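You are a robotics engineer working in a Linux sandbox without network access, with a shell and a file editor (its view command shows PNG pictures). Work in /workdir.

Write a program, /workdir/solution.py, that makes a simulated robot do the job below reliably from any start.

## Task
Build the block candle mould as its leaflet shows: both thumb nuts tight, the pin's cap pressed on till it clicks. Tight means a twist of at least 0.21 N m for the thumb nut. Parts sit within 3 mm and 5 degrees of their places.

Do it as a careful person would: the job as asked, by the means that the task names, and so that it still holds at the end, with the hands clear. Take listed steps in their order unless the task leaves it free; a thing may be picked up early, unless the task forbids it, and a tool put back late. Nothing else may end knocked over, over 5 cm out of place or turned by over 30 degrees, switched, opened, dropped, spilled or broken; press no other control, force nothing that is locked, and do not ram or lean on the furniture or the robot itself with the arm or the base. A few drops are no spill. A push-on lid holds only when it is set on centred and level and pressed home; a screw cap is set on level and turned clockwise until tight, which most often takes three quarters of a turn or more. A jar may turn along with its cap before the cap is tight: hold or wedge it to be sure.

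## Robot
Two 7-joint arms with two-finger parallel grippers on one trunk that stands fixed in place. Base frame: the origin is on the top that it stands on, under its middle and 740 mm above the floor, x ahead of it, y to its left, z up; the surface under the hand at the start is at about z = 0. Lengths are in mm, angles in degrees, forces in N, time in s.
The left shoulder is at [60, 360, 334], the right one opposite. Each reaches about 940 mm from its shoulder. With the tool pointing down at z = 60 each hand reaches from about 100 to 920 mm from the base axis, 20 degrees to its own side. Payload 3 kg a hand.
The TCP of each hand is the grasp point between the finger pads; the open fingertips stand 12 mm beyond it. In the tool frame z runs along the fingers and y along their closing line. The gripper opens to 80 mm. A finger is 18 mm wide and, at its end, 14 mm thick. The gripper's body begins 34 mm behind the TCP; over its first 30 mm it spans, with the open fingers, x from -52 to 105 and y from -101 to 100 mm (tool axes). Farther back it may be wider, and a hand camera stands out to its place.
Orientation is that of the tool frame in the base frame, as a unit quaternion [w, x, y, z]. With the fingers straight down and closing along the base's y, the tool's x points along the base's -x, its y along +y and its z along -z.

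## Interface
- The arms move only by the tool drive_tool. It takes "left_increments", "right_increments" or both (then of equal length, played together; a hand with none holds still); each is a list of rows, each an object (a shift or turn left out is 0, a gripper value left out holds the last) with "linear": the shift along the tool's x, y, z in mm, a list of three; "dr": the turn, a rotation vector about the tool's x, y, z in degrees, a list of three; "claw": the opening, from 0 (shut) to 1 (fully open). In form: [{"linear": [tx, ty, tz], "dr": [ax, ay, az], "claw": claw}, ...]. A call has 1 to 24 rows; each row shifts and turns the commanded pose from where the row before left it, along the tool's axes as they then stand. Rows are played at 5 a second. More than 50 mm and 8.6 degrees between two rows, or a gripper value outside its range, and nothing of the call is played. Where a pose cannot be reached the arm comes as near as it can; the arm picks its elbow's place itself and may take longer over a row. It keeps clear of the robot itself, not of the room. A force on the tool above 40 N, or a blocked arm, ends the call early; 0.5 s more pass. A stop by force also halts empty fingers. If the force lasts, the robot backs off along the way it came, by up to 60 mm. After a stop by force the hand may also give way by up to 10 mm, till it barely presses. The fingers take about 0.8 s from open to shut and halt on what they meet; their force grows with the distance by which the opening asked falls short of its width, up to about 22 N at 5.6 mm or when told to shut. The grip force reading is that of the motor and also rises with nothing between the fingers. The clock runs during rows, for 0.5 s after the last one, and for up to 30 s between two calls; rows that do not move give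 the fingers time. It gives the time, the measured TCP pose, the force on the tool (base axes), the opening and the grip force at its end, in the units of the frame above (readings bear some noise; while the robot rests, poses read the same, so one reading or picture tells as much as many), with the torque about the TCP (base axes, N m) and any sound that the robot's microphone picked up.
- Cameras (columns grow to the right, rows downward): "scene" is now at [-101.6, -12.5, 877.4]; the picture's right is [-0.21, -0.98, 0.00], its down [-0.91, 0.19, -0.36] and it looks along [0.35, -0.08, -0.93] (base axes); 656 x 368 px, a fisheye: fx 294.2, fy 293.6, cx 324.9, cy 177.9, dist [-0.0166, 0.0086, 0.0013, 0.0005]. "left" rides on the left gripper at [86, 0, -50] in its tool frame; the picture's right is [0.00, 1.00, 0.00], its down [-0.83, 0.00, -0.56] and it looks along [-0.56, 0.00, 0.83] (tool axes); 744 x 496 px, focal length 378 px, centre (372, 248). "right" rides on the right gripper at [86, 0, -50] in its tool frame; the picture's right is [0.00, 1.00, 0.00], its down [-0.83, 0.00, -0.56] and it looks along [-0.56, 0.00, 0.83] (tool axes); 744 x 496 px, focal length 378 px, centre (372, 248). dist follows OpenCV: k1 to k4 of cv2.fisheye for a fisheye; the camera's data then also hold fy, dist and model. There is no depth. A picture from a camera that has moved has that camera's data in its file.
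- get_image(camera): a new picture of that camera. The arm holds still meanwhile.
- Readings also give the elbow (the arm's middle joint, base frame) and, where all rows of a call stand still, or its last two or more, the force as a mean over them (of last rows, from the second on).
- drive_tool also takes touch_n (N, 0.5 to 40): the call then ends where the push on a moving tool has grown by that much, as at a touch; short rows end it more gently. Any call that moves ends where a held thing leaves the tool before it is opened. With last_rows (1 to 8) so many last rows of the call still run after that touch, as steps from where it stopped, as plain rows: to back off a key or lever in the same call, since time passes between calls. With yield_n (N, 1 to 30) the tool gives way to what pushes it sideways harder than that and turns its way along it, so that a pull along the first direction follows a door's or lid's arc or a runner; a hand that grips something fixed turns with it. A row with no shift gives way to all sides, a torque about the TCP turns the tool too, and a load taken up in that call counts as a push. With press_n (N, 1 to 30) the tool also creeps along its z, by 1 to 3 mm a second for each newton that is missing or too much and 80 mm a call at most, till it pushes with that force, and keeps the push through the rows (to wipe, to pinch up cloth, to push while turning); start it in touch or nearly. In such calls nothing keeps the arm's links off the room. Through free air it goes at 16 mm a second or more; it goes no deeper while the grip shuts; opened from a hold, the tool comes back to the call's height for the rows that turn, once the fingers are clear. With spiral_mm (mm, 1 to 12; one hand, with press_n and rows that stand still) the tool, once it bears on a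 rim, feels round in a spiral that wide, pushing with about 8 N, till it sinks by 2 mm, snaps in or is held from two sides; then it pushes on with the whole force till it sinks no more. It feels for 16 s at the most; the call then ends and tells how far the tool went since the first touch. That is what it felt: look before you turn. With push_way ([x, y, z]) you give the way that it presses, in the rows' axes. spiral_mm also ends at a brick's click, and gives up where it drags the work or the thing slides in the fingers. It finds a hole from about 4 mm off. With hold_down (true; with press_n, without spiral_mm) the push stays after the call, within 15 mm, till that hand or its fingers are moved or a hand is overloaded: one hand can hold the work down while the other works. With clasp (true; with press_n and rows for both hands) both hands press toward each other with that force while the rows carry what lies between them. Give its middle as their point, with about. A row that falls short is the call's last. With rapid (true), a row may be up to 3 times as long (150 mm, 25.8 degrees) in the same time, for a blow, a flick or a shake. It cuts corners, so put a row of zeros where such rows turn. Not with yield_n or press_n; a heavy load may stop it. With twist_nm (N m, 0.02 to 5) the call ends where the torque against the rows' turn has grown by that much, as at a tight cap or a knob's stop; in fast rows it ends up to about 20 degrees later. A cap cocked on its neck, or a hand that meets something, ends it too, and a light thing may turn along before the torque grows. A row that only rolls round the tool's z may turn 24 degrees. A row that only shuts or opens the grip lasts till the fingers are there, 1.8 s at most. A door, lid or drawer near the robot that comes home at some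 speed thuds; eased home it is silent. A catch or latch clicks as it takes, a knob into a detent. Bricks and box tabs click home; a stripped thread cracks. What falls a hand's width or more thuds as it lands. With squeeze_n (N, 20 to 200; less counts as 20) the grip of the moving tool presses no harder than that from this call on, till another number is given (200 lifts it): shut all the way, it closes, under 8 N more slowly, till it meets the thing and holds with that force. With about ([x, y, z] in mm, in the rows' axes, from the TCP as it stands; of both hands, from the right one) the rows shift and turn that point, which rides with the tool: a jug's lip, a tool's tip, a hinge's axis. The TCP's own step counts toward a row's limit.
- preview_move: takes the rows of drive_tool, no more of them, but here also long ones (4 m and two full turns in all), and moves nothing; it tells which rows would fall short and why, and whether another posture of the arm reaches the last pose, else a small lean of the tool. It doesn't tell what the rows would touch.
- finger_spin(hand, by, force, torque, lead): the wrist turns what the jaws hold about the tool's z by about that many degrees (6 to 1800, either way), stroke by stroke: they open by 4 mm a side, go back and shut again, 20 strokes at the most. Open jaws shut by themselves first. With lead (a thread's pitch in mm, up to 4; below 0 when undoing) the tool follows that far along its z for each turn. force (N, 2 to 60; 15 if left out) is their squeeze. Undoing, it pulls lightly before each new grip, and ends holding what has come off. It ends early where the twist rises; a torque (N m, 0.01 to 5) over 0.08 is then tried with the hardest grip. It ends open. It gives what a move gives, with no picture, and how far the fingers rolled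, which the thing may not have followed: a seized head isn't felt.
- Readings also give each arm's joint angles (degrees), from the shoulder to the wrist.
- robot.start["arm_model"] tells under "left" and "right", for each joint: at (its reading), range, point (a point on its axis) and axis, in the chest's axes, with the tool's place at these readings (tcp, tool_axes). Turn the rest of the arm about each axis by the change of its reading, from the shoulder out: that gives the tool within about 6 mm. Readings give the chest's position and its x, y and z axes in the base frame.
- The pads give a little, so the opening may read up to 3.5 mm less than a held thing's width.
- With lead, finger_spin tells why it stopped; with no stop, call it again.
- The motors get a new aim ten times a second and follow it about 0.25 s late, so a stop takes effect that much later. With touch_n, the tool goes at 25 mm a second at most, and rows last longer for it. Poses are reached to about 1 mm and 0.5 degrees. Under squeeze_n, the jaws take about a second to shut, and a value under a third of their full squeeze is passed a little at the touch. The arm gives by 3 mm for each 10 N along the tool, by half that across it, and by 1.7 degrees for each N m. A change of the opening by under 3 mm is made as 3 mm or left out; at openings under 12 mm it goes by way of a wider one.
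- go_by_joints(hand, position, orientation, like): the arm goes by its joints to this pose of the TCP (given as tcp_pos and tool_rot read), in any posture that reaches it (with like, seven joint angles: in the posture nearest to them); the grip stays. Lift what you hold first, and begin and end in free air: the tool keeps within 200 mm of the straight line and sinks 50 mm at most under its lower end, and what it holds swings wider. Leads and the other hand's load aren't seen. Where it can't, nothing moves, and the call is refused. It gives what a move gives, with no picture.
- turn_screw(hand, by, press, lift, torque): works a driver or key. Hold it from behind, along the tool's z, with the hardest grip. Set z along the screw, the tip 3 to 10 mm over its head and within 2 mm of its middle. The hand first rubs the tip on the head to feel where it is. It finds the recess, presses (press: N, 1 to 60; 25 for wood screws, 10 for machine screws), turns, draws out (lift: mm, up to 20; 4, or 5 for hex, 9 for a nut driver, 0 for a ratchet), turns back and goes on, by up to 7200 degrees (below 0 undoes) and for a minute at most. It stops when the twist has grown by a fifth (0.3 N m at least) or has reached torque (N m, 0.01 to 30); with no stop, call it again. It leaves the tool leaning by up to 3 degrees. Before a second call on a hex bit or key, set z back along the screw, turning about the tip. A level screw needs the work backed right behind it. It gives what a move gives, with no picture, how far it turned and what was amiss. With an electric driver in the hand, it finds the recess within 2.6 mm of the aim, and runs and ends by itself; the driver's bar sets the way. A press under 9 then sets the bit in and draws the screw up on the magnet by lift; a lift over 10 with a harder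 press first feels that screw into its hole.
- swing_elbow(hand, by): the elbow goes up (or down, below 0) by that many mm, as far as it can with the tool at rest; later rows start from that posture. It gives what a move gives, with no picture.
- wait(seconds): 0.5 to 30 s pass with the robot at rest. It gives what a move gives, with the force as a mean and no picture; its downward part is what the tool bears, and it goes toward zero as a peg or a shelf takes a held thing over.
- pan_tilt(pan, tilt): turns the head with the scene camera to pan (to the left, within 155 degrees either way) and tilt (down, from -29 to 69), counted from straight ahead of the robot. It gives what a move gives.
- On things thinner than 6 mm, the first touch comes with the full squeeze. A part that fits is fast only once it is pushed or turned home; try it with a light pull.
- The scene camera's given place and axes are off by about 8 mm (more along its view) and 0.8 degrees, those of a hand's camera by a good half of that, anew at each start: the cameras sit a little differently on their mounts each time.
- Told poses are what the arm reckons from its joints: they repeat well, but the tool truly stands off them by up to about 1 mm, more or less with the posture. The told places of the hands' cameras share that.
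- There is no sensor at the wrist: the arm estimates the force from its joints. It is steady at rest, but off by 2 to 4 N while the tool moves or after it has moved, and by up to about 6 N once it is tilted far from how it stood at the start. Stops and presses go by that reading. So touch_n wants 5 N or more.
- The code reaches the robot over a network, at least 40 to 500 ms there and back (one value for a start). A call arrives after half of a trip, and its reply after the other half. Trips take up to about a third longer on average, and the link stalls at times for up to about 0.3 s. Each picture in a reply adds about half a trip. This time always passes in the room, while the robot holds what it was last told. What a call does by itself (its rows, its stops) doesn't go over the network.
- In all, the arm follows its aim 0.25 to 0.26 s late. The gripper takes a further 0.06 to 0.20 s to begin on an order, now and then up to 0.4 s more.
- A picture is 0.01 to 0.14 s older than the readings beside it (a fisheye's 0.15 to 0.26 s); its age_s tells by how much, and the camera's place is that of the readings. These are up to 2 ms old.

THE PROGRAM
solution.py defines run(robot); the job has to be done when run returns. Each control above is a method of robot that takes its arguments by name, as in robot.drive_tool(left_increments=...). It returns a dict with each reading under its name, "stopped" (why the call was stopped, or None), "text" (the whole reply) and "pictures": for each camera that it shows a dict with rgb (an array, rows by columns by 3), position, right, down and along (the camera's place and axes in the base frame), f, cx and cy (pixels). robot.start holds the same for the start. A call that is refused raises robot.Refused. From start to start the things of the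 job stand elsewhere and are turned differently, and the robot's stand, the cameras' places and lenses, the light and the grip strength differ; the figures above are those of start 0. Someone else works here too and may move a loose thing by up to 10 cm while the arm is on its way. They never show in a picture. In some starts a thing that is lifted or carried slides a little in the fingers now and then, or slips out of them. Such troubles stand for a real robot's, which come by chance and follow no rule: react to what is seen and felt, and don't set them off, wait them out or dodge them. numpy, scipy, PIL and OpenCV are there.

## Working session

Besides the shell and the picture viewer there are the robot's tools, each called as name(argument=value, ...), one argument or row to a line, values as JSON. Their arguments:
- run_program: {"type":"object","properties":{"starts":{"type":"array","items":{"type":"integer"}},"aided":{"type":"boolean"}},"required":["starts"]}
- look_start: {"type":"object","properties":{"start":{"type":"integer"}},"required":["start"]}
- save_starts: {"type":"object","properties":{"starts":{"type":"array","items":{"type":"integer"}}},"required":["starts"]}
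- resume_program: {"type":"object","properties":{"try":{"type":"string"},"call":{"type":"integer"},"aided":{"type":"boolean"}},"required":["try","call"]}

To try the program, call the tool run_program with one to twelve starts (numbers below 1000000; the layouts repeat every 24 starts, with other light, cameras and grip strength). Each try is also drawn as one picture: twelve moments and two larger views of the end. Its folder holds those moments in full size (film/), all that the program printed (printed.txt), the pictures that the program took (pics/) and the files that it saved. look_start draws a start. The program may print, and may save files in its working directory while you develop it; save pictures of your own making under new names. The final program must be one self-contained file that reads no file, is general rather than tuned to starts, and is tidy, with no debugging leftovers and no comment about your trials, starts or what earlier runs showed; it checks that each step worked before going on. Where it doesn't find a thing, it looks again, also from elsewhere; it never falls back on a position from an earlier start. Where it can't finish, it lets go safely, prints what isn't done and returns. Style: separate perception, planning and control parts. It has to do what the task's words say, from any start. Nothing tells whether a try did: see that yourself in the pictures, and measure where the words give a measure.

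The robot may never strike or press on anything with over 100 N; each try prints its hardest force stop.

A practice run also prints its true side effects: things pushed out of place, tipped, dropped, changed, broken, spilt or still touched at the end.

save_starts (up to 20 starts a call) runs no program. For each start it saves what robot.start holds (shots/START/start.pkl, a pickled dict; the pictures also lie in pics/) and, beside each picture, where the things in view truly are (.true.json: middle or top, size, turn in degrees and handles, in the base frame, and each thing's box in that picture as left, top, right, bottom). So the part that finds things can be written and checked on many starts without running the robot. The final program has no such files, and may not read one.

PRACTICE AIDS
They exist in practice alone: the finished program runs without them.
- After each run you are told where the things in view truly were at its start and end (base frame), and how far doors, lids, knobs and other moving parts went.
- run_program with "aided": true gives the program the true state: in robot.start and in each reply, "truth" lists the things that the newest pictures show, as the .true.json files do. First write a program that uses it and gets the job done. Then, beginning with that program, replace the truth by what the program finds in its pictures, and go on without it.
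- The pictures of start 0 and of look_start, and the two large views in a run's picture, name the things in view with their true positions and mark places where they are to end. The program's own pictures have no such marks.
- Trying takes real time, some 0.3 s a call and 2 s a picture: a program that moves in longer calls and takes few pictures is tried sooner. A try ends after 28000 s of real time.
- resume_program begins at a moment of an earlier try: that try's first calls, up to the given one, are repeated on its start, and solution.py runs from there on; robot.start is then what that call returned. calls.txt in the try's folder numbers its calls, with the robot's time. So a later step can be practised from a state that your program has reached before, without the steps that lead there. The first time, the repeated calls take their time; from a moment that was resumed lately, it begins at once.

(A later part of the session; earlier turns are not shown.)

```bash
cd /workdir && ls runs | tail -20 && wc -l src/*.py && bash dev/sum.sh 037
```

```text
033_start24
033_start25
033_start27
033_start29
034_start26
034_start31
034_start32
034_start34
034_start36
034_start37
034_start44
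034_start46
035_start0
035_start3
035_start7
036_start44
037_start28
037_start31
037_start34
037_start44
   158 src/10_geometry.py
   353 src/20_kit.py
   405 src/30_perception.py
   129 src/40_arm_model.py
   380 src/50_planner.py
   261 src/60_control.py
   225 src/70_lookout.py
   350 src/80_job.py
  2261 total
== 037_start28
A:r40 nut:l51(20)>None SLID[-0.6 -0.1 -0.2 0.0 5.7 0.0] pad:r30(4) MOVED base[0.4 4.1 -0.2 0.0 0.0 -0.5] pin:r12(2) post:r(1) post:r(1) post:l(3) post:r12(8) flut:l12d17(4) flut:r25d17(4) SLID[0.7 0.1 -3.1 -0.1 0.8 -0.1] flut:r24d22(2) smoo:r25d17(4) smoo:r38d28(5) MOVED smooth wall[-0.0 1.2 -2.6 0.4 -0.2 0.0] SLID[-1.7 0.2 1.0 -0.0 0.6 -0.2] smoo:r38d28(1) fram:r(1) bar:r(3) nut:r(2) A:r12 nut:r12(2) A:r12 cap:r12(2) cap:r12(1) {The mould is built.} {cpu 291.83457538100004}
== 037_start31
pad:l30(9) REF pad:l30(9) REF pad:l30(10) REF pad:l30(11) REF pad:l30(11) {Trouble: there is no free way for the left arm.} pad:l30(12) {Trouble: there is no free way for the left arm.} pad:l30(13) REF pad:l15(14)>None pad:r30(4) pin:r(2) post:l(2) post:r(1) post:r(1) post:l(2) flut:rd17(1) flut:r12d17(3) SLID[-1.2 0.1 3.5 0.5 -0.3 -0.0] flut:r12d17(2) smoo:rd17(3) MOVED smooth wall[0.8 -3.2 -4.5 -1.7 -0.4 -0.2] SLID[-0.2 0.1 0.3 -0.2 1.8 -0.1] smoo:rd17(2) fram:r(1) {Trouble: the right arm was stopped: stopped (right hand): the force on the tool passed its limit at 40 N (t} fram:r(1) SLID[0.1 0.2 0.1 -0.1 -2.0 0.0] fram:r2(0) bar:l12(4) nut:l(3) REF nut:l(4) REF nut:l12(4) A:l0 nut:r12(6) {Trouble: the right arm was stopped: stopped (right hand): the force on the tool passed its limit at 57 N (t} SLID[-0.6 0.1 1.8 -0.0 -1.8 0.0] nut:r10(0) SLID[0.5 -0.0 2.7 -0.0 2.9 0.0] A:r0 cap:r(2) SLID[0.2 0.1 -0.1 -0.0 -3.5 -0.0] sits[-1.8 0.6 -0.2 0.1 -0.1 0.0] {The mould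 is built.} {cpu 391.36472100400005}
== 037_start34
pad:r18(19)>None pad:r30(4) pin:r(2) post:r(2) {Trouble: the right arm was stopped: stopped (right hand): the held thing left the tool; the commanded pose } {The post is no longer in the fingers.} MOVED post[4.3 -7.8 0.1 -0.0 -0.0 23.5] post:r(2) {Trouble: the post is not seen where it should be.} post:r(2) {Trouble: the post is not seen where it should be.} <SEEK post [475.7 -602.2 -0.1 -0. 0. -21.9] 0.9 None [0.42, 0.55, 0.89, 0.9]> {The post is 6 mm from its last place, tilted by 0 degrees.} post:r(2) SLID[1.2 0.1 6.9 0.9 2.4 0.2] p2.4 SPIRAL[-2.3 -4.5 1.6 -3.1 -1.1 -0.3] dn-1.6 post:r(1) post:r(2) post:l(4) post:l(3) flut:rd17(2) SLID[-0.3 0.2 2.6 -0.1 -0.1 -0.0] flut:r12d17(4) SLID[-0.3 0.1 -2.4 0.1 0.2 0.0] flut:r11d22(2) SLID[0.0 0.0 2.3 0.0 -0.7 0.0] smoo:r12d17(2) smoo:ld17(3) MOVED smooth wall[0.5 -2.2 -2.7 -1.3 -0.5 0.2] SLID[-1.3 -0.1 0.8 -0.0 1.9 0.0] smoo:ld17(3) fram:r(1) SLID[1.0 0.3 2.0 0.2 -3.4 -0.1] bar:r(2) SLID[-1.9 0.1 1.4 -0.0 0.5 0.2] nut:r12(3) A:r25 nut:r(1) A:r0 cap:r25(3) {Trouble: the cap is not seen where it should be.} <SEEK cap [213.2 -541.6 -0.7 0.2 -2.3 -0.3] 1.0 None [0.25, 0.33, 0.43, 1.0]> {The cap is 84 mm from its last place, tilted by 0 degrees.} cap:r12(3) {The mould is built.} {cpu 461.81658205599996}
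== 037_start44
A:r40 nut:r(5)>None pad:r30(4) SLID[0.4 -0.3 -0.8 0.1 2.5 -0.0] pad:r27(0) MOVED base[-2.0 3.0 -0.1 0.0 0.0 1.9] p1.4 pin:r12(2) post:r25(3) SLID[-1.7 -0.2 0.8 0.1 0.0 -0.1] post:r24(1) post:r(1) post:r12(2) post:l(4) SLID[-1.5 0.4 -0.2 0.0 0.4 0.1] flut:r12d17(3) dn1.8 flut:r25d22(4) {Trouble: the right hand was stopped: stopped in row 5 (right hand): the held thing left the tool; the comma} {The fluted wall is no longer in the fingers.} <SEEK fluted wall [210.3 -49.2 28.3 59.8 -51.2 82.5] 0.89 None [0.4, 0.45, 0.47, 0.89]> {The fluted wall is 111 mm from its last place, tilted by 71 degrees.} flut:r91d28(11) smoo:r25d17(4) SLID[-4.4 -0.2 6.2 0.1 -3.0 0.0] smoo:r28d17(1) smoo:l12d17(4) MOVED smooth wall[-0.2 1.3 -2.3 -0.0 0.1 0.1] SLID[-1.1 0.3 2.9 0.1 0.5 -0.1] smoo:l12d17(3) dn1.6 fram:r(1) bar:r(2) SLID[0.6 -0.2 0.8 0.0 -6.6 -0.1] dn1.7 nut:r25(4) A:r38 nut:r(1) A:r0 cap:r12(3) dn1.9 {The mould is built.} {cpu 371.01602186099996}
```

```bash
cd /workdir && cat src/10_geometry.py src/20_kit.py
```

```text
"""Builds the block candle mould as its leaflet shows.

The file has five parts: geometry, the kit, perception, planning and control, and then the job.
Lengths are in mm and angles in degrees; poses are 4 x 4 matrices in the robot's base frame.
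"""
import contextlib
import copy
import itertools
from collections import Counter
from dataclasses import dataclass, field

import cv2
import numpy as np
from scipy.optimize import least_squares
from scipy.spatial import cKDTree
from scipy.spatial.transform import Rotation


class Trouble(Exception):
    """A step did not work; the text says what was seen or felt."""
    weight = 1.0  # how much it counts toward giving the step up


class Refusal(Trouble):
    """The robot would not carry out a motion; nothing has moved."""
    weight = 0.0


class Shortfall(Trouble):
    """A hand did not get to its aim, though nothing stopped it."""


class NoWay(Trouble):
    """The planner finds no way to do a step."""
    weight = 3.0


class Impasse(Exception):
    """The job can't be finished; the text says why."""


# ================================================================================================
# Geometry
# ================================================================================================

def shift(x=0.0, y=0.0, z=0.0):
    pose = np.eye(4)
    pose[:3, 3] = x, y, z
    return pose


def turn(x=0.0, y=0.0, z=0.0):
    """The turn about the rotation vector (x, y, z)."""
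    pose = np.eye(4)
    pose[:3, :3] = cv2.Rodrigues(np.radians([float(x), float(y), float(z)]))[0]
    return pose


def upright(x, y, z=0.0, yaw=0.0):
    return shift(x, y, z) @ turn(z=yaw)


def nudge(step):
    """The pose of six numbers: a shift, then a rotation vector."""
    return shift(*step[:3]) @ turn(*step[3:6])


def as_step(pose):
    return np.r_[pose[:3, 3], Rotation.from_matrix(pose[:3, :3]).as_rotvec(degrees=True)]


def inverse(pose):
    return np.linalg.inv(pose)


def between(start, end, length, angle=8.0):
    """Poses in equal steps on the straight way from one pose to another, without the first."""
    step = as_step(inverse(start) @ end)
    count = int(np.ceil(max(np.linalg.norm(step[:3]) / length, np.linalg.norm(step[3:]) / angle, 1e-6)))
    return [start @ nudge(step * (k + 1) / count) for k in range(count)]


def carry(pose, points):
    return np.asarray(points, float) @ pose[:3, :3].T + pose[:3, 3]


def yaw_of(pose):
    return float(np.degrees(np.arctan2(pose[1, 0], pose[0, 0])))


def tilt_of(pose):
    return float(np.degrees(np.arccos(np.clip(pose[2, 2], -1, 1))))


def turned_like(pose, yaw):
    """A pose turned on the spot about the upright."""
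    return upright(*pose[:3, 3], yaw) @ shift(*-pose[:3, 3]) @ pose


def levelled(pose, z):
    return upright(*pose[:2, 3], z, yaw_of(pose))


def apart(first, second):
    """The level distance between two poses."""
    return float(np.linalg.norm(first[:2, 3] - second[:2, 3]))


def bearing(start, end):
    return float(np.degrees(np.arctan2(end[1] - start[1], end[0] - start[0])))


def is_near(first, second, length, angle):
    step = as_step(inverse(first) @ second)
    return np.linalg.norm(step[:3]) <= length and np.linalg.norm(step[3:]) <= angle


def unit(vectors):
    return vectors / np.maximum(np.linalg.norm(vectors, axis=-1, keepdims=True), 1e-9)


def box(x, y, z):
    """A box from its three (low, high) spans; a single number is a half width."""
    return np.array([(-span, span) if np.isscalar(span) else span for span in (x, y, z)], float).T


def drum(radius, span, x=0.0):
    """Boxes that about fill an upright cylinder from within."""
    halves = [radius * np.array([np.cos(angle), np.sin(angle)])
              for angle in np.radians([45] if radius < 4 else [17, 45, 73])]
    return [box((x - along, x + along), across, span) for along, across in halves]


def box_distance(points, boxes):
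    """Signed distances of points (..., 3) from each of the boxes: (..., number of boxes)."""
    boxes = np.asarray(boxes)
    out = np.maximum(boxes[:, 0] - points[..., None, :], points[..., None, :] - boxes[:, 1])
    return np.linalg.norm(np.maximum(out, 0), axis=-1) + np.minimum(out.max(axis=-1), 0)


def box_skin(solid, spacing):
    """Points on the faces of a box."""
    axes = [np.linspace(low, high, int(np.ceil((high - low) / spacing)) + 1) for low, high in solid.T]
    grid = np.stack(np.meshgrid(*axes), -1).reshape(-1, 3)
    return grid[((grid == solid[0]) | (grid == solid[1])).any(axis=1)]


def rectangle(half_x, half_y, x=0.0, y=0.0):
    return np.array([[-1, -1], [1, -1], [1, 1], [-1, 1]]) * [half_x, half_y] + [x, y]


def ring(radius, sides, x=0.0, y=0.0):
    angles = np.arange(sides) * 2 * np.pi / sides
    return np.c_[x + radius * np.cos(angles), y + radius * np.sin(angles)]


UP = np.array([0.0, 0.0, 1.0])
FINGERS_DOWN = np.diag([-1.0, 1.0, -1.0, 1.0])


# ================================================================================================
# The kit
# ================================================================================================

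class Shape:
    """The edges that a camera can see of a thing, and boxes that fill it."""

    def __init__(self, spacing, *solids):
        self.spacing = spacing
        self.solids = np.array(solids)
        self.skin = np.concatenate([box_skin(solid, max(5.0, spacing)) for solid in solids])
        self.corners = np.concatenate([box_skin(solid, 999) for solid in solids])
        self.edges = np.zeros((0, 4, 3))  # a point, the edge's way, and the normals of its two faces
        self.rods, self.domes = [], []

    def line(self, start, end, face, other_face):
        start, way = np.array(start, float), np.subtract(end, start)
        count = max(1, round(np.linalg.norm(way) / self.spacing) - 1)
        samples = [[start + way * (k + 1) / (count + 1), unit(way), face, other_face]
                   for k in range(count)]
        self.edges = np.concatenate([self.edges, samples])
        return self

    def rim(self, outline, z, up=1, hole=False):
        """The border of a face that looks up or down; outlines run anticlockwise."""
        for start, end in zip(outline, np.roll(outline, -1, axis=0)):
            side = [0, 0, up] if hole else np.cross([*unit(end - start), 0], [0, 0, 1])
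            self.line([*start, z], [*end, z], [0, 0, up], side)
        return self

    def prism(self, outline, low, high):
        ways = np.c_[unit(np.roll(outline, -1, axis=0) - outline), np.zeros(len(outline))]
        for corner, before, after in zip(outline, np.roll(ways, 1, axis=0), ways):
            if np.cross(before, after)[2] > 0:
                self.line([*corner, low], [*corner, high], *np.cross([before, after], [0, 0, 1]))
        return self.rim(outline, high).rim(outline, low, up=-1)

    def bore(self, outline, low, high):
        return self.rim(outline, high, hole=True).rim(outline, low, up=-1, hole=True)

    def dome(self, radius, top, fillet):
        """The rounded upper border of a round thing, which shows only on the far side."""
        self.domes.append((radius - fillet, top - fillet, fillet))
        return self

    def rod(self, radius, low, high, x=0.0):
        self.rods.append((radius, low, high, x))
        return self

    def joined(self, parts):
        """This shape with others on it, which are given with their places, turned by quarter turns."""
        whole = copy.copy(self)
        for shape, place in parts:
            edges = shape.edges @ place[:3, :3].T
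            edges[:, 0] += place[:3, 3]
            whole.edges = np.concatenate([whole.edges, edges[::3]])
            whole.solids = np.concatenate([whole.solids, np.sort(carry(place, shape.solids), axis=1)])
        return whole

    def seen_from(self, eye):
        """Points on the edges that face an eye, and the edges' ways there."""
        facing = np.einsum('nk,nfk->nf', unit(eye - self.edges[:, 0]), self.edges[:, 2:]).max(axis=1)
        seen = [self.edges[facing > 0.12, :2]]
        for radius, low, high, x in self.rods:
            off = eye[:2] - [x, 0]
            if np.linalg.norm(off) > 2 * radius:
                heights = np.linspace(low, high, round((high - low) / self.spacing) + 2)[1:-1]
                for side in (1, -1):
                    angle = np.arctan2(off[1], off[0]) + side * np.arccos(radius / np.linalg.norm(off))
                    seen.append([[[x + radius * np.cos(angle), radius * np.sin(angle), z], [0, 0, 1]]
                                 for z in heights])
        for radius, z, fillet in self.domes:
            outward = level_spots(ring(1, 40 if radius > 3 else 16), 0)
            along, up = outward @ eye - radius, eye[2] - z
            slope = np.arctan2(up, along) - np.arccos(fillet / np.maximum(np.hypot(along, up), fillet))
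            points = outward * (radius + fillet * np.cos(slope))[:, None] + np.outer(z + fillet * np.sin(slope), UP)
            ways = unit(np.roll(points, -1, axis=0) - np.roll(points, 1, axis=0))
            seen.append(np.stack([points, ways], axis=1)[(slope > 0.05) & (slope < np.pi / 2)])
        return np.concatenate(seen).transpose(1, 0, 2)


def level_spots(outline, z):
    return np.c_[outline, np.full(len(outline), z)]


def axis_spots(low, high):
    return np.outer(np.linspace(low, high, 6), [0, 0, 1])


BASE_TOP, POST_TOP, BAR_TOP, STUD_TIP, STUD_X, SOCKET_AT = 21.0, 107.0, 125.0, 138.0, 78.0, 36.0
THREAD, LEAD = 6.5, 1.0  # how far a nut is screwed down from where it drops to, and how far with each turn
SOCKETS = rectangle(SOCKET_AT, SOCKET_AT)


def base_shape():
    studs = [solid for x in (-STUD_X, STUD_X)
             for solid in drum(6, (BASE_TOP, POST_TOP), x) + drum(3, (POST_TOP, STUD_TIP), x)]
    shape = Shape(3.0, box(95, 56, (0, BASE_TOP)), *studs).prism(rectangle(95, 56), 0, BASE_TOP)
    shape.rim(rectangle(24, 24), BASE_TOP, hole=True)
    for x, y in SOCKETS:
        shape.rim(rectangle(9.5, 9.5, x, y), BASE_TOP, hole=True)
    for x in (-STUD_X, STUD_X):
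        shape.rod(6, BASE_TOP, POST_TOP, x).rod(3, POST_TOP + 2, STUD_TIP - 2, x)
    return shape


def post_shape():
    side = np.array([(-9, -9), (-2.5, -9), (-2.5, -5), (2.5, -5), (2.5, -9)])
    outline = np.concatenate([side @ turn(z=90 * k)[:2, :2].T for k in range(4)])
    ribs = [box(x, y, (0, 100)) for x in ((-9, -2.5), (2.5, 9)) for y in ((-9, -2.5), (2.5, 9))]
    shape = Shape(5.0, box(5, 5, (0, 100)), *ribs).prism(outline, 0, 100)
    shape.spacing = 1.3
    return shape.rim(outline, 100).rim(outline, 0, up=-1)


def wall_shape():
    shape = Shape(4.0, box(30.5, 2, (0, 86))).prism(rectangle(30.5, 2), 0, 86)
    shape.spacing = 1.0
    for x in (-30.5, 30.5):
        for z, up in ((0, -1), (86, 1)):
            shape.line([x, -2, z], [x, 2, z], [0, 0, up], [np.sign(x), 0, 0])
    return shape


def frame_shape():
    half = np.array([(-47, -47), (47, -47), (47, -13), (90, -13), (90, 13), (47, 13)])
    rails = [box(*spans, (0, 10)) for rail in ((-47, -29), (29, 47))
             for spans in ((47, rail), (rail, 47))]
    shape = Shape(3.0, *rails, box((47, 90), 13, (0, 10)), box((-90, -47), 13, (0, 10)))
    shape.prism(np.r_[half, -half], 0, 10).prism(rectangle(29, 29)[::-1], 0, 10)
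    return shape.bore(ring(3.75, 12, STUD_X), 0, 10).bore(ring(3.75, 12, -STUD_X), 0, 10)


def bar_shape():
    shape = Shape(3.0, box(90, 9, (0, 8))).prism(rectangle(90, 9), 0, 8).bore(ring(3.3, 12), 0, 8)
    return shape.bore(ring(3.75, 12, STUD_X), 0, 8).bore(ring(3.75, 12, -STUD_X), 0, 8)


def rack_shape():
    shape = Shape(5.0, box(73.3, 126.2, (0, 18))).prism(rectangle(73.3, 126.2), 0, 18)
    for x, y in rectangle(25, 25, -26.5, 78.5):
        shape.rim(rectangle(10, 10, x, y), 18, hole=True)
    return shape.rim(ring(11.4, 24, 50.4, 78.5), 18, hole=True)


@dataclass(eq=False)
class Hold:
    """A way to hold a part: the tool's pose in the part's frame, and the width between the fingers."""
    pose: np.ndarray
    width: float
    cost: float = 0.0
    rough: bool = False  # good only for moving the part to a better spot


def tip_depth(pitch):
    """How far the fingertips of a leaning hand reach below its grasp point."""
    return 12 * np.cos(np.radians(pitch)) + 9 * np.sin(np.radians(abs(pitch)))


def holds(width, floor, places, yaws, pitches=(0, 12, -12, 25, -25, 38, -38, 50), cost=0.0):
    """Holds whose fingertips reach down to a floor, at places (x, y) of the part turned by yaws."""
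    return [Hold(turn(z=yaw) @ shift(x, y, floor + tip_depth(pitch)) @ FINGERS_DOWN @ turn(y=pitch),
                 width, cost + abs(pitch) / 12 + 0.3 * rank)
            for (rank, (x, y)), yaw, pitch in itertools.product(enumerate(places), yaws, pitches)]


def rough_holds(width, rim, yaws, cost=4.0):
    """Holds on the near side of a low part by a leaning hand, whose fingertips reach just past a rim."""
    leans = ((-12, 2, 11.3), (-18, 2, 12.3), (-24, 2, 13.1), (46, 2, 11.1), (51, 6, 9))  # pitch, floor, reach
    return [Hold(hold.pose, width, cost + floor / 4 + 4 / bite, True)
            for (pitch, floor, reach), bite in itertools.product(leans, (6, 2))
            for hold in holds(width, floor, [(np.sign(pitch) * (rim + reach - bite), 0)], yaws, [pitch])]


@dataclass(eq=False)
class Kind:
    """One sort of thing. Its frame has the origin under its middle and z up, as it is built in."""
    name: str
    shape: Shape
    paint: str
    spots: np.ndarray  # points inside it, where a camera sees its paint
    period: float = 180.0  # the turn about z after which it looks the same
    rest: np.ndarray = field(default_factory=shift)  # how it is laid out on the table
    steepest: float = 0.0  # how far from upright it can be once it has fallen
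    reversible: bool = False  # whether it is the same upside down
    holds: list = field(default_factory=list)

    @property
    def height(self):
        return self.shape.corners[:, 2].max()

    @property
    def girth(self):
        """How far it reaches out from its axis."""
        return np.linalg.norm(self.shape.corners[:, :2], axis=1).max()

    @property
    def flips(self):
        return [shift(), shift(z=self.height) @ turn(x=180)][:1 + self.reversible]

    @property
    def twins(self):
        """The turns that leave it looking the same."""
        return [flip @ turn(z=yaw) for flip in self.flips for yaw in np.arange(0, 360, self.period or 22.5)]


BASE = Kind('base', base_shape(), 'metal', level_spots(np.r_[[(0, 0)], rectangle(88, 49)], 18))
RACK = Kind('rack', rack_shape(), 'wood', period=360.0,
            spots=level_spots(np.r_[[(30, 0)], rectangle(45, 118, 20), rectangle(18, 40, 45)], 16))
LEAFLET = Kind('leaflet', Shape(12.0, box(210, (0, 4), (0, 297))).prism(rectangle(210, 2, 0, 2), 0, 297),
               'paper', np.array([(x, 2, 6) for x in (0, -200, -100, 100, 200)]), 360.0, turn(x=-27))
REST = Kind('rest', Shape(5.0, box(42, 75, (0, 12))), 'wood', np.zeros((0, 3)))
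PAD = Kind('pad', Shape(2.0, box(23, 23, (0, 14))).prism(rectangle(23, 23), 0, 14)
           .rim(ring(11, 24), 14, hole=True), 'pink', level_spots(ring(17, 8), 12), 90.0, steepest=180)
PIN = Kind('pin', Shape(3.0, *drum(2, (0, 118)), *drum(10, (0, 5))).rod(2, 6, 117)
           .rim(ring(10, 24), 5).rim(ring(10, 24), 0, up=-1).dome(2, 118, 0.5),
           'metal', axis_spots(5, 110), 0.0, steepest=120)
POST = Kind('post', post_shape(), 'metal', axis_spots(25, 95), 90.0, steepest=90, reversible=True)
WALL, WALL_SPOTS = wall_shape(), np.array([(x, 0, z) for z in (50, 80) for x in (0, -20, 20)])
FLUTED_WALL = Kind('fluted wall', WALL, 'teal', WALL_SPOTS, steepest=90, reversible=True)
SMOOTH_WALL = Kind('smooth wall', WALL, 'amber', WALL_SPOTS, steepest=90, reversible=True)
FRAME = Kind('frame', frame_shape(), 'black',
             level_spots(np.r_[ring(38, 4), rectangle(38, 38), [(62, 0), (-62, 0)]], 8),
             rest=shift(z=12), steepest=25)
BAR = Kind('bar', bar_shape(), 'red', level_spots([(x, 0) for x in (12, -12, 45, -45, 66, -66)], 6),
           rest=shift(z=12), steepest=25)
NUT = Kind('nut', Shape(2.0, *drum(13.8, (4, 14))).rim(ring(13.8, 36), 14).rod(13.8, 4, 14)
           .rim(ring(13.8, 36), 4, up=-1).rim(ring(3.25, 12), 14, hole=True),
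           'brass', level_spots(ring(8.5, 6), 12), 0.0, steepest=180)
CAP = Kind('cap', Shape(1.5, *drum(9, (0, 14))).rim(ring(9, 36), 0, up=-1).rod(9, 0, 12)
           .dome(9, 15, 3), 'black', level_spots(np.r_[[(0, 0)], ring(4, 5)], 8), 0.0, steepest=180)
RACKED = (PIN, POST, FLUTED_WALL, SMOOTH_WALL)

HALVES, QUARTERS, ALL_ROUND = (0, 180), (0, 90, 180, 270), np.arange(0, 360, 22.5)
PAD.holds = holds(46, 5.5, [(0, 0), (-15, 0), (15, 0)], QUARTERS, (0, 15, -15, 30, -30, -38, 50))
PAD.holds += [hold for skew in (0, 10, -10, 20, -20) for hold in
              rough_holds(46 + abs(skew) / 2, 19 - abs(skew) / 3, np.add(QUARTERS, skew), 4 + abs(skew) / 8)]
PIN.holds = holds(4, 98, [(0, 0)], ALL_ROUND)
POST.holds = holds(18, 77, [(0, 0)], QUARTERS)
FLUTED_WALL.holds = SMOOTH_WALL.holds = holds(61, 71, [(0, 0)], (90, 270)) + holds(4, 71, [(0, 0)], HALVES, cost=8)
FRAME.holds = holds(18, 1, [(17, 38), (17, -38), (-17, 38), (-17, -38)], HALVES) + holds(
    26, 1, [(60, 0), (-60, 0)], HALVES)
BAR.holds = holds(18, 1, [(-14, 0), (14, 0), (-45, 0), (45, 0)], HALVES)
NUT.holds = holds(27.5, 3, [(0, 0)], ALL_ROUND) + rough_holds(27.5, 0, np.arange(0, 360, 11.25))
CAP.holds = holds(18, 2, [(0, 0)], ALL_ROUND) + rough_holds(18, 0, np.arange(0, 360, 11.25))
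# The base is taken by the web between two sockets, with a corner of each fingertip in one of them.
BASE.holds = [hold for pitch in (40, -28) for hold in holds(50, 14.5, [(np.sign(pitch) * 38, 0)], (90, 270), [pitch])]
# Poses of the shut fingers with their tips, or the lower edge of these, just over the cap's middle.
CAP_PUSHES = [hold for pitch, x in ((0, 0), (20, -4.4), (-20, 4.4), (35, -0.5), (-35, 0.5))
              for hold in holds(0, 19, [(x, 0)], ALL_ROUND, [pitch])]


@dataclass(eq=False)
class Seat:
    """Where a part belongs on another, and through what depth it is guided on its way down."""
    kind: Kind
    place: np.ndarray
    depth: float
    on: object = None
    drops: tuple = (0,)  # the heights above its place at which it may be let go
    guides: list = field(default_factory=list)  # the seats of the parts whose tops lead it in
    part: object = None  # what sits in it
    fast: bool = False  # whether that is screwed tight or has clicked home

    @property
    def pose(self):
        return self.place if self.on is None else self.on.pose @ self.place

    @property
    def mouth(self):
        """Its pose, moved as far as the tops of its guides stand off their own places."""
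        if not self.guides:
            return self.pose
        tops = [[0, 0, guide.kind.height] for guide in self.guides]
        due = np.array([carry(guide.pose, top) for guide, top in zip(self.guides, tops)])[:, :2] @ [1, 1j]
        seen = np.array([carry(guide.part.pose, top) for guide, top in zip(self.guides, tops)])[:, :2] @ [1, 1j]
        off = (seen - due).mean()
        yaw = np.angle((seen[-1] - seen[0]) * np.conj(due[-1] - due[0]), deg=True) if len(due) > 1 else 0
        return shift(off.real, off.imag) @ self.pose @ turn(z=yaw)

    @property
    def done(self):
        return self.part is not None and (self.fast or self.kind not in (NUT, CAP))

    def misfit(self, thing):
        """How far off this seat a thing is, as a share of what is allowed."""
        off = inverse(self.pose) @ thing.pose
        if self.kind is NUT:
            off[2, 3] = max(off[2, 3], 0)
        return max(np.linalg.norm(off[:3, 3]) / (3.8 if self.kind is CAP else 2.8), tilt_of(off) / 4)


def leaflet_steps(base):
    """The seats of the leaflet's steps 2 to 9, in their order."""
    pad = Seat(PAD, shift(z=17), 4, base, drops=(0, 1))
    pin = Seat(PIN, shift(z=26), 5, base, guides=[pad])
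    posts = [Seat(POST, shift(x, y, 7), 14, base) for x, y in SOCKETS]
    walls = [Seat(kind, turn(z=90 * k) @ shift(0, -SOCKET_AT, BASE_TOP), POST_TOP - BASE_TOP, base,
                  drops=(17, 22, 28), guides=[posts[k], posts[(k + 1) % 4]])
             for kind, k in ((FLUTED_WALL, 1), (FLUTED_WALL, 3), (SMOOTH_WALL, 0), (SMOOTH_WALL, 2))]
    return [pad, pin, *posts, *walls, Seat(FRAME, shift(z=POST_TOP), 31, base),
            Seat(BAR, shift(z=117), 27, base, guides=[pin]),
            *(Seat(NUT, shift(x, 0, BAR_TOP + THREAD), 6.5, base) for x in (-STUD_X, STUD_X)),
            Seat(CAP, shift(z=136), 8, base, guides=[pin])]


def rack_slots(rack):
    """The rack's slots; either kind of wall may stand in those of the walls."""
    return [Seat(PIN, shift(50.4, 78.5, 5), 13, rack),
            *(Seat(POST, shift(x, y, 5), 13, rack) for x, y in rectangle(25, 25, -26.5, 78.5)),
            *(Seat(kind, shift(-26.5, 3.5 - 38 * k, 5), 13, rack)
              for k in range(4) for kind in (FLUTED_WALL, SMOOTH_WALL))]


@dataclass(eq=False)
class Thing:
    """A thing in the room. Its place is counted from what it stands on, and moves with that."""
    kind: Kind
    place: np.ndarray
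    on: object = None
    drift: np.ndarray = field(default_factory=shift)  # how far off its place the latest pictures show it
    astray: bool = False  # whether it has to be looked for

    @property
    def anchor(self):
        return self.place if self.on is None else self.on.pose @ self.place

    @property
    def pose(self):
        return self.anchor @ self.drift

    @property
    def middle(self):
        return carry(self.pose, [0, 0, self.kind.height / 2])

    @property
    def fallen(self):
        return self.on is None and tilt_of(self.place) > 1

    def put(self, pose, on=None):
        self.place, self.on, self.drift = pose if on is None else inverse(on.pose) @ pose, on, shift()


def hand_solids(opening):
    """Boxes that fill the gripper and its camera, in the tool frame; the first six are the fingers."""
    fingers = [box(half, np.sort(side * (opening / 2 + np.array(out))), span) for side in (1, -1)
               for half, out, span in ((9, (0, 14), (-10, 12)), (10.5, (0, 21), (-22, -10)),
                                       (10.5, (0, 27), (-35, -22)))]
    return np.array([*fingers, box(22, 101, (-103, -34)), box((-52, -22), 16, (-76, -38)),
                     box((76, 117), 14, (-80, -41)), box((22, 100), 14, (-103, -66)),
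                     box(45, 45, (-170, -100))])
```

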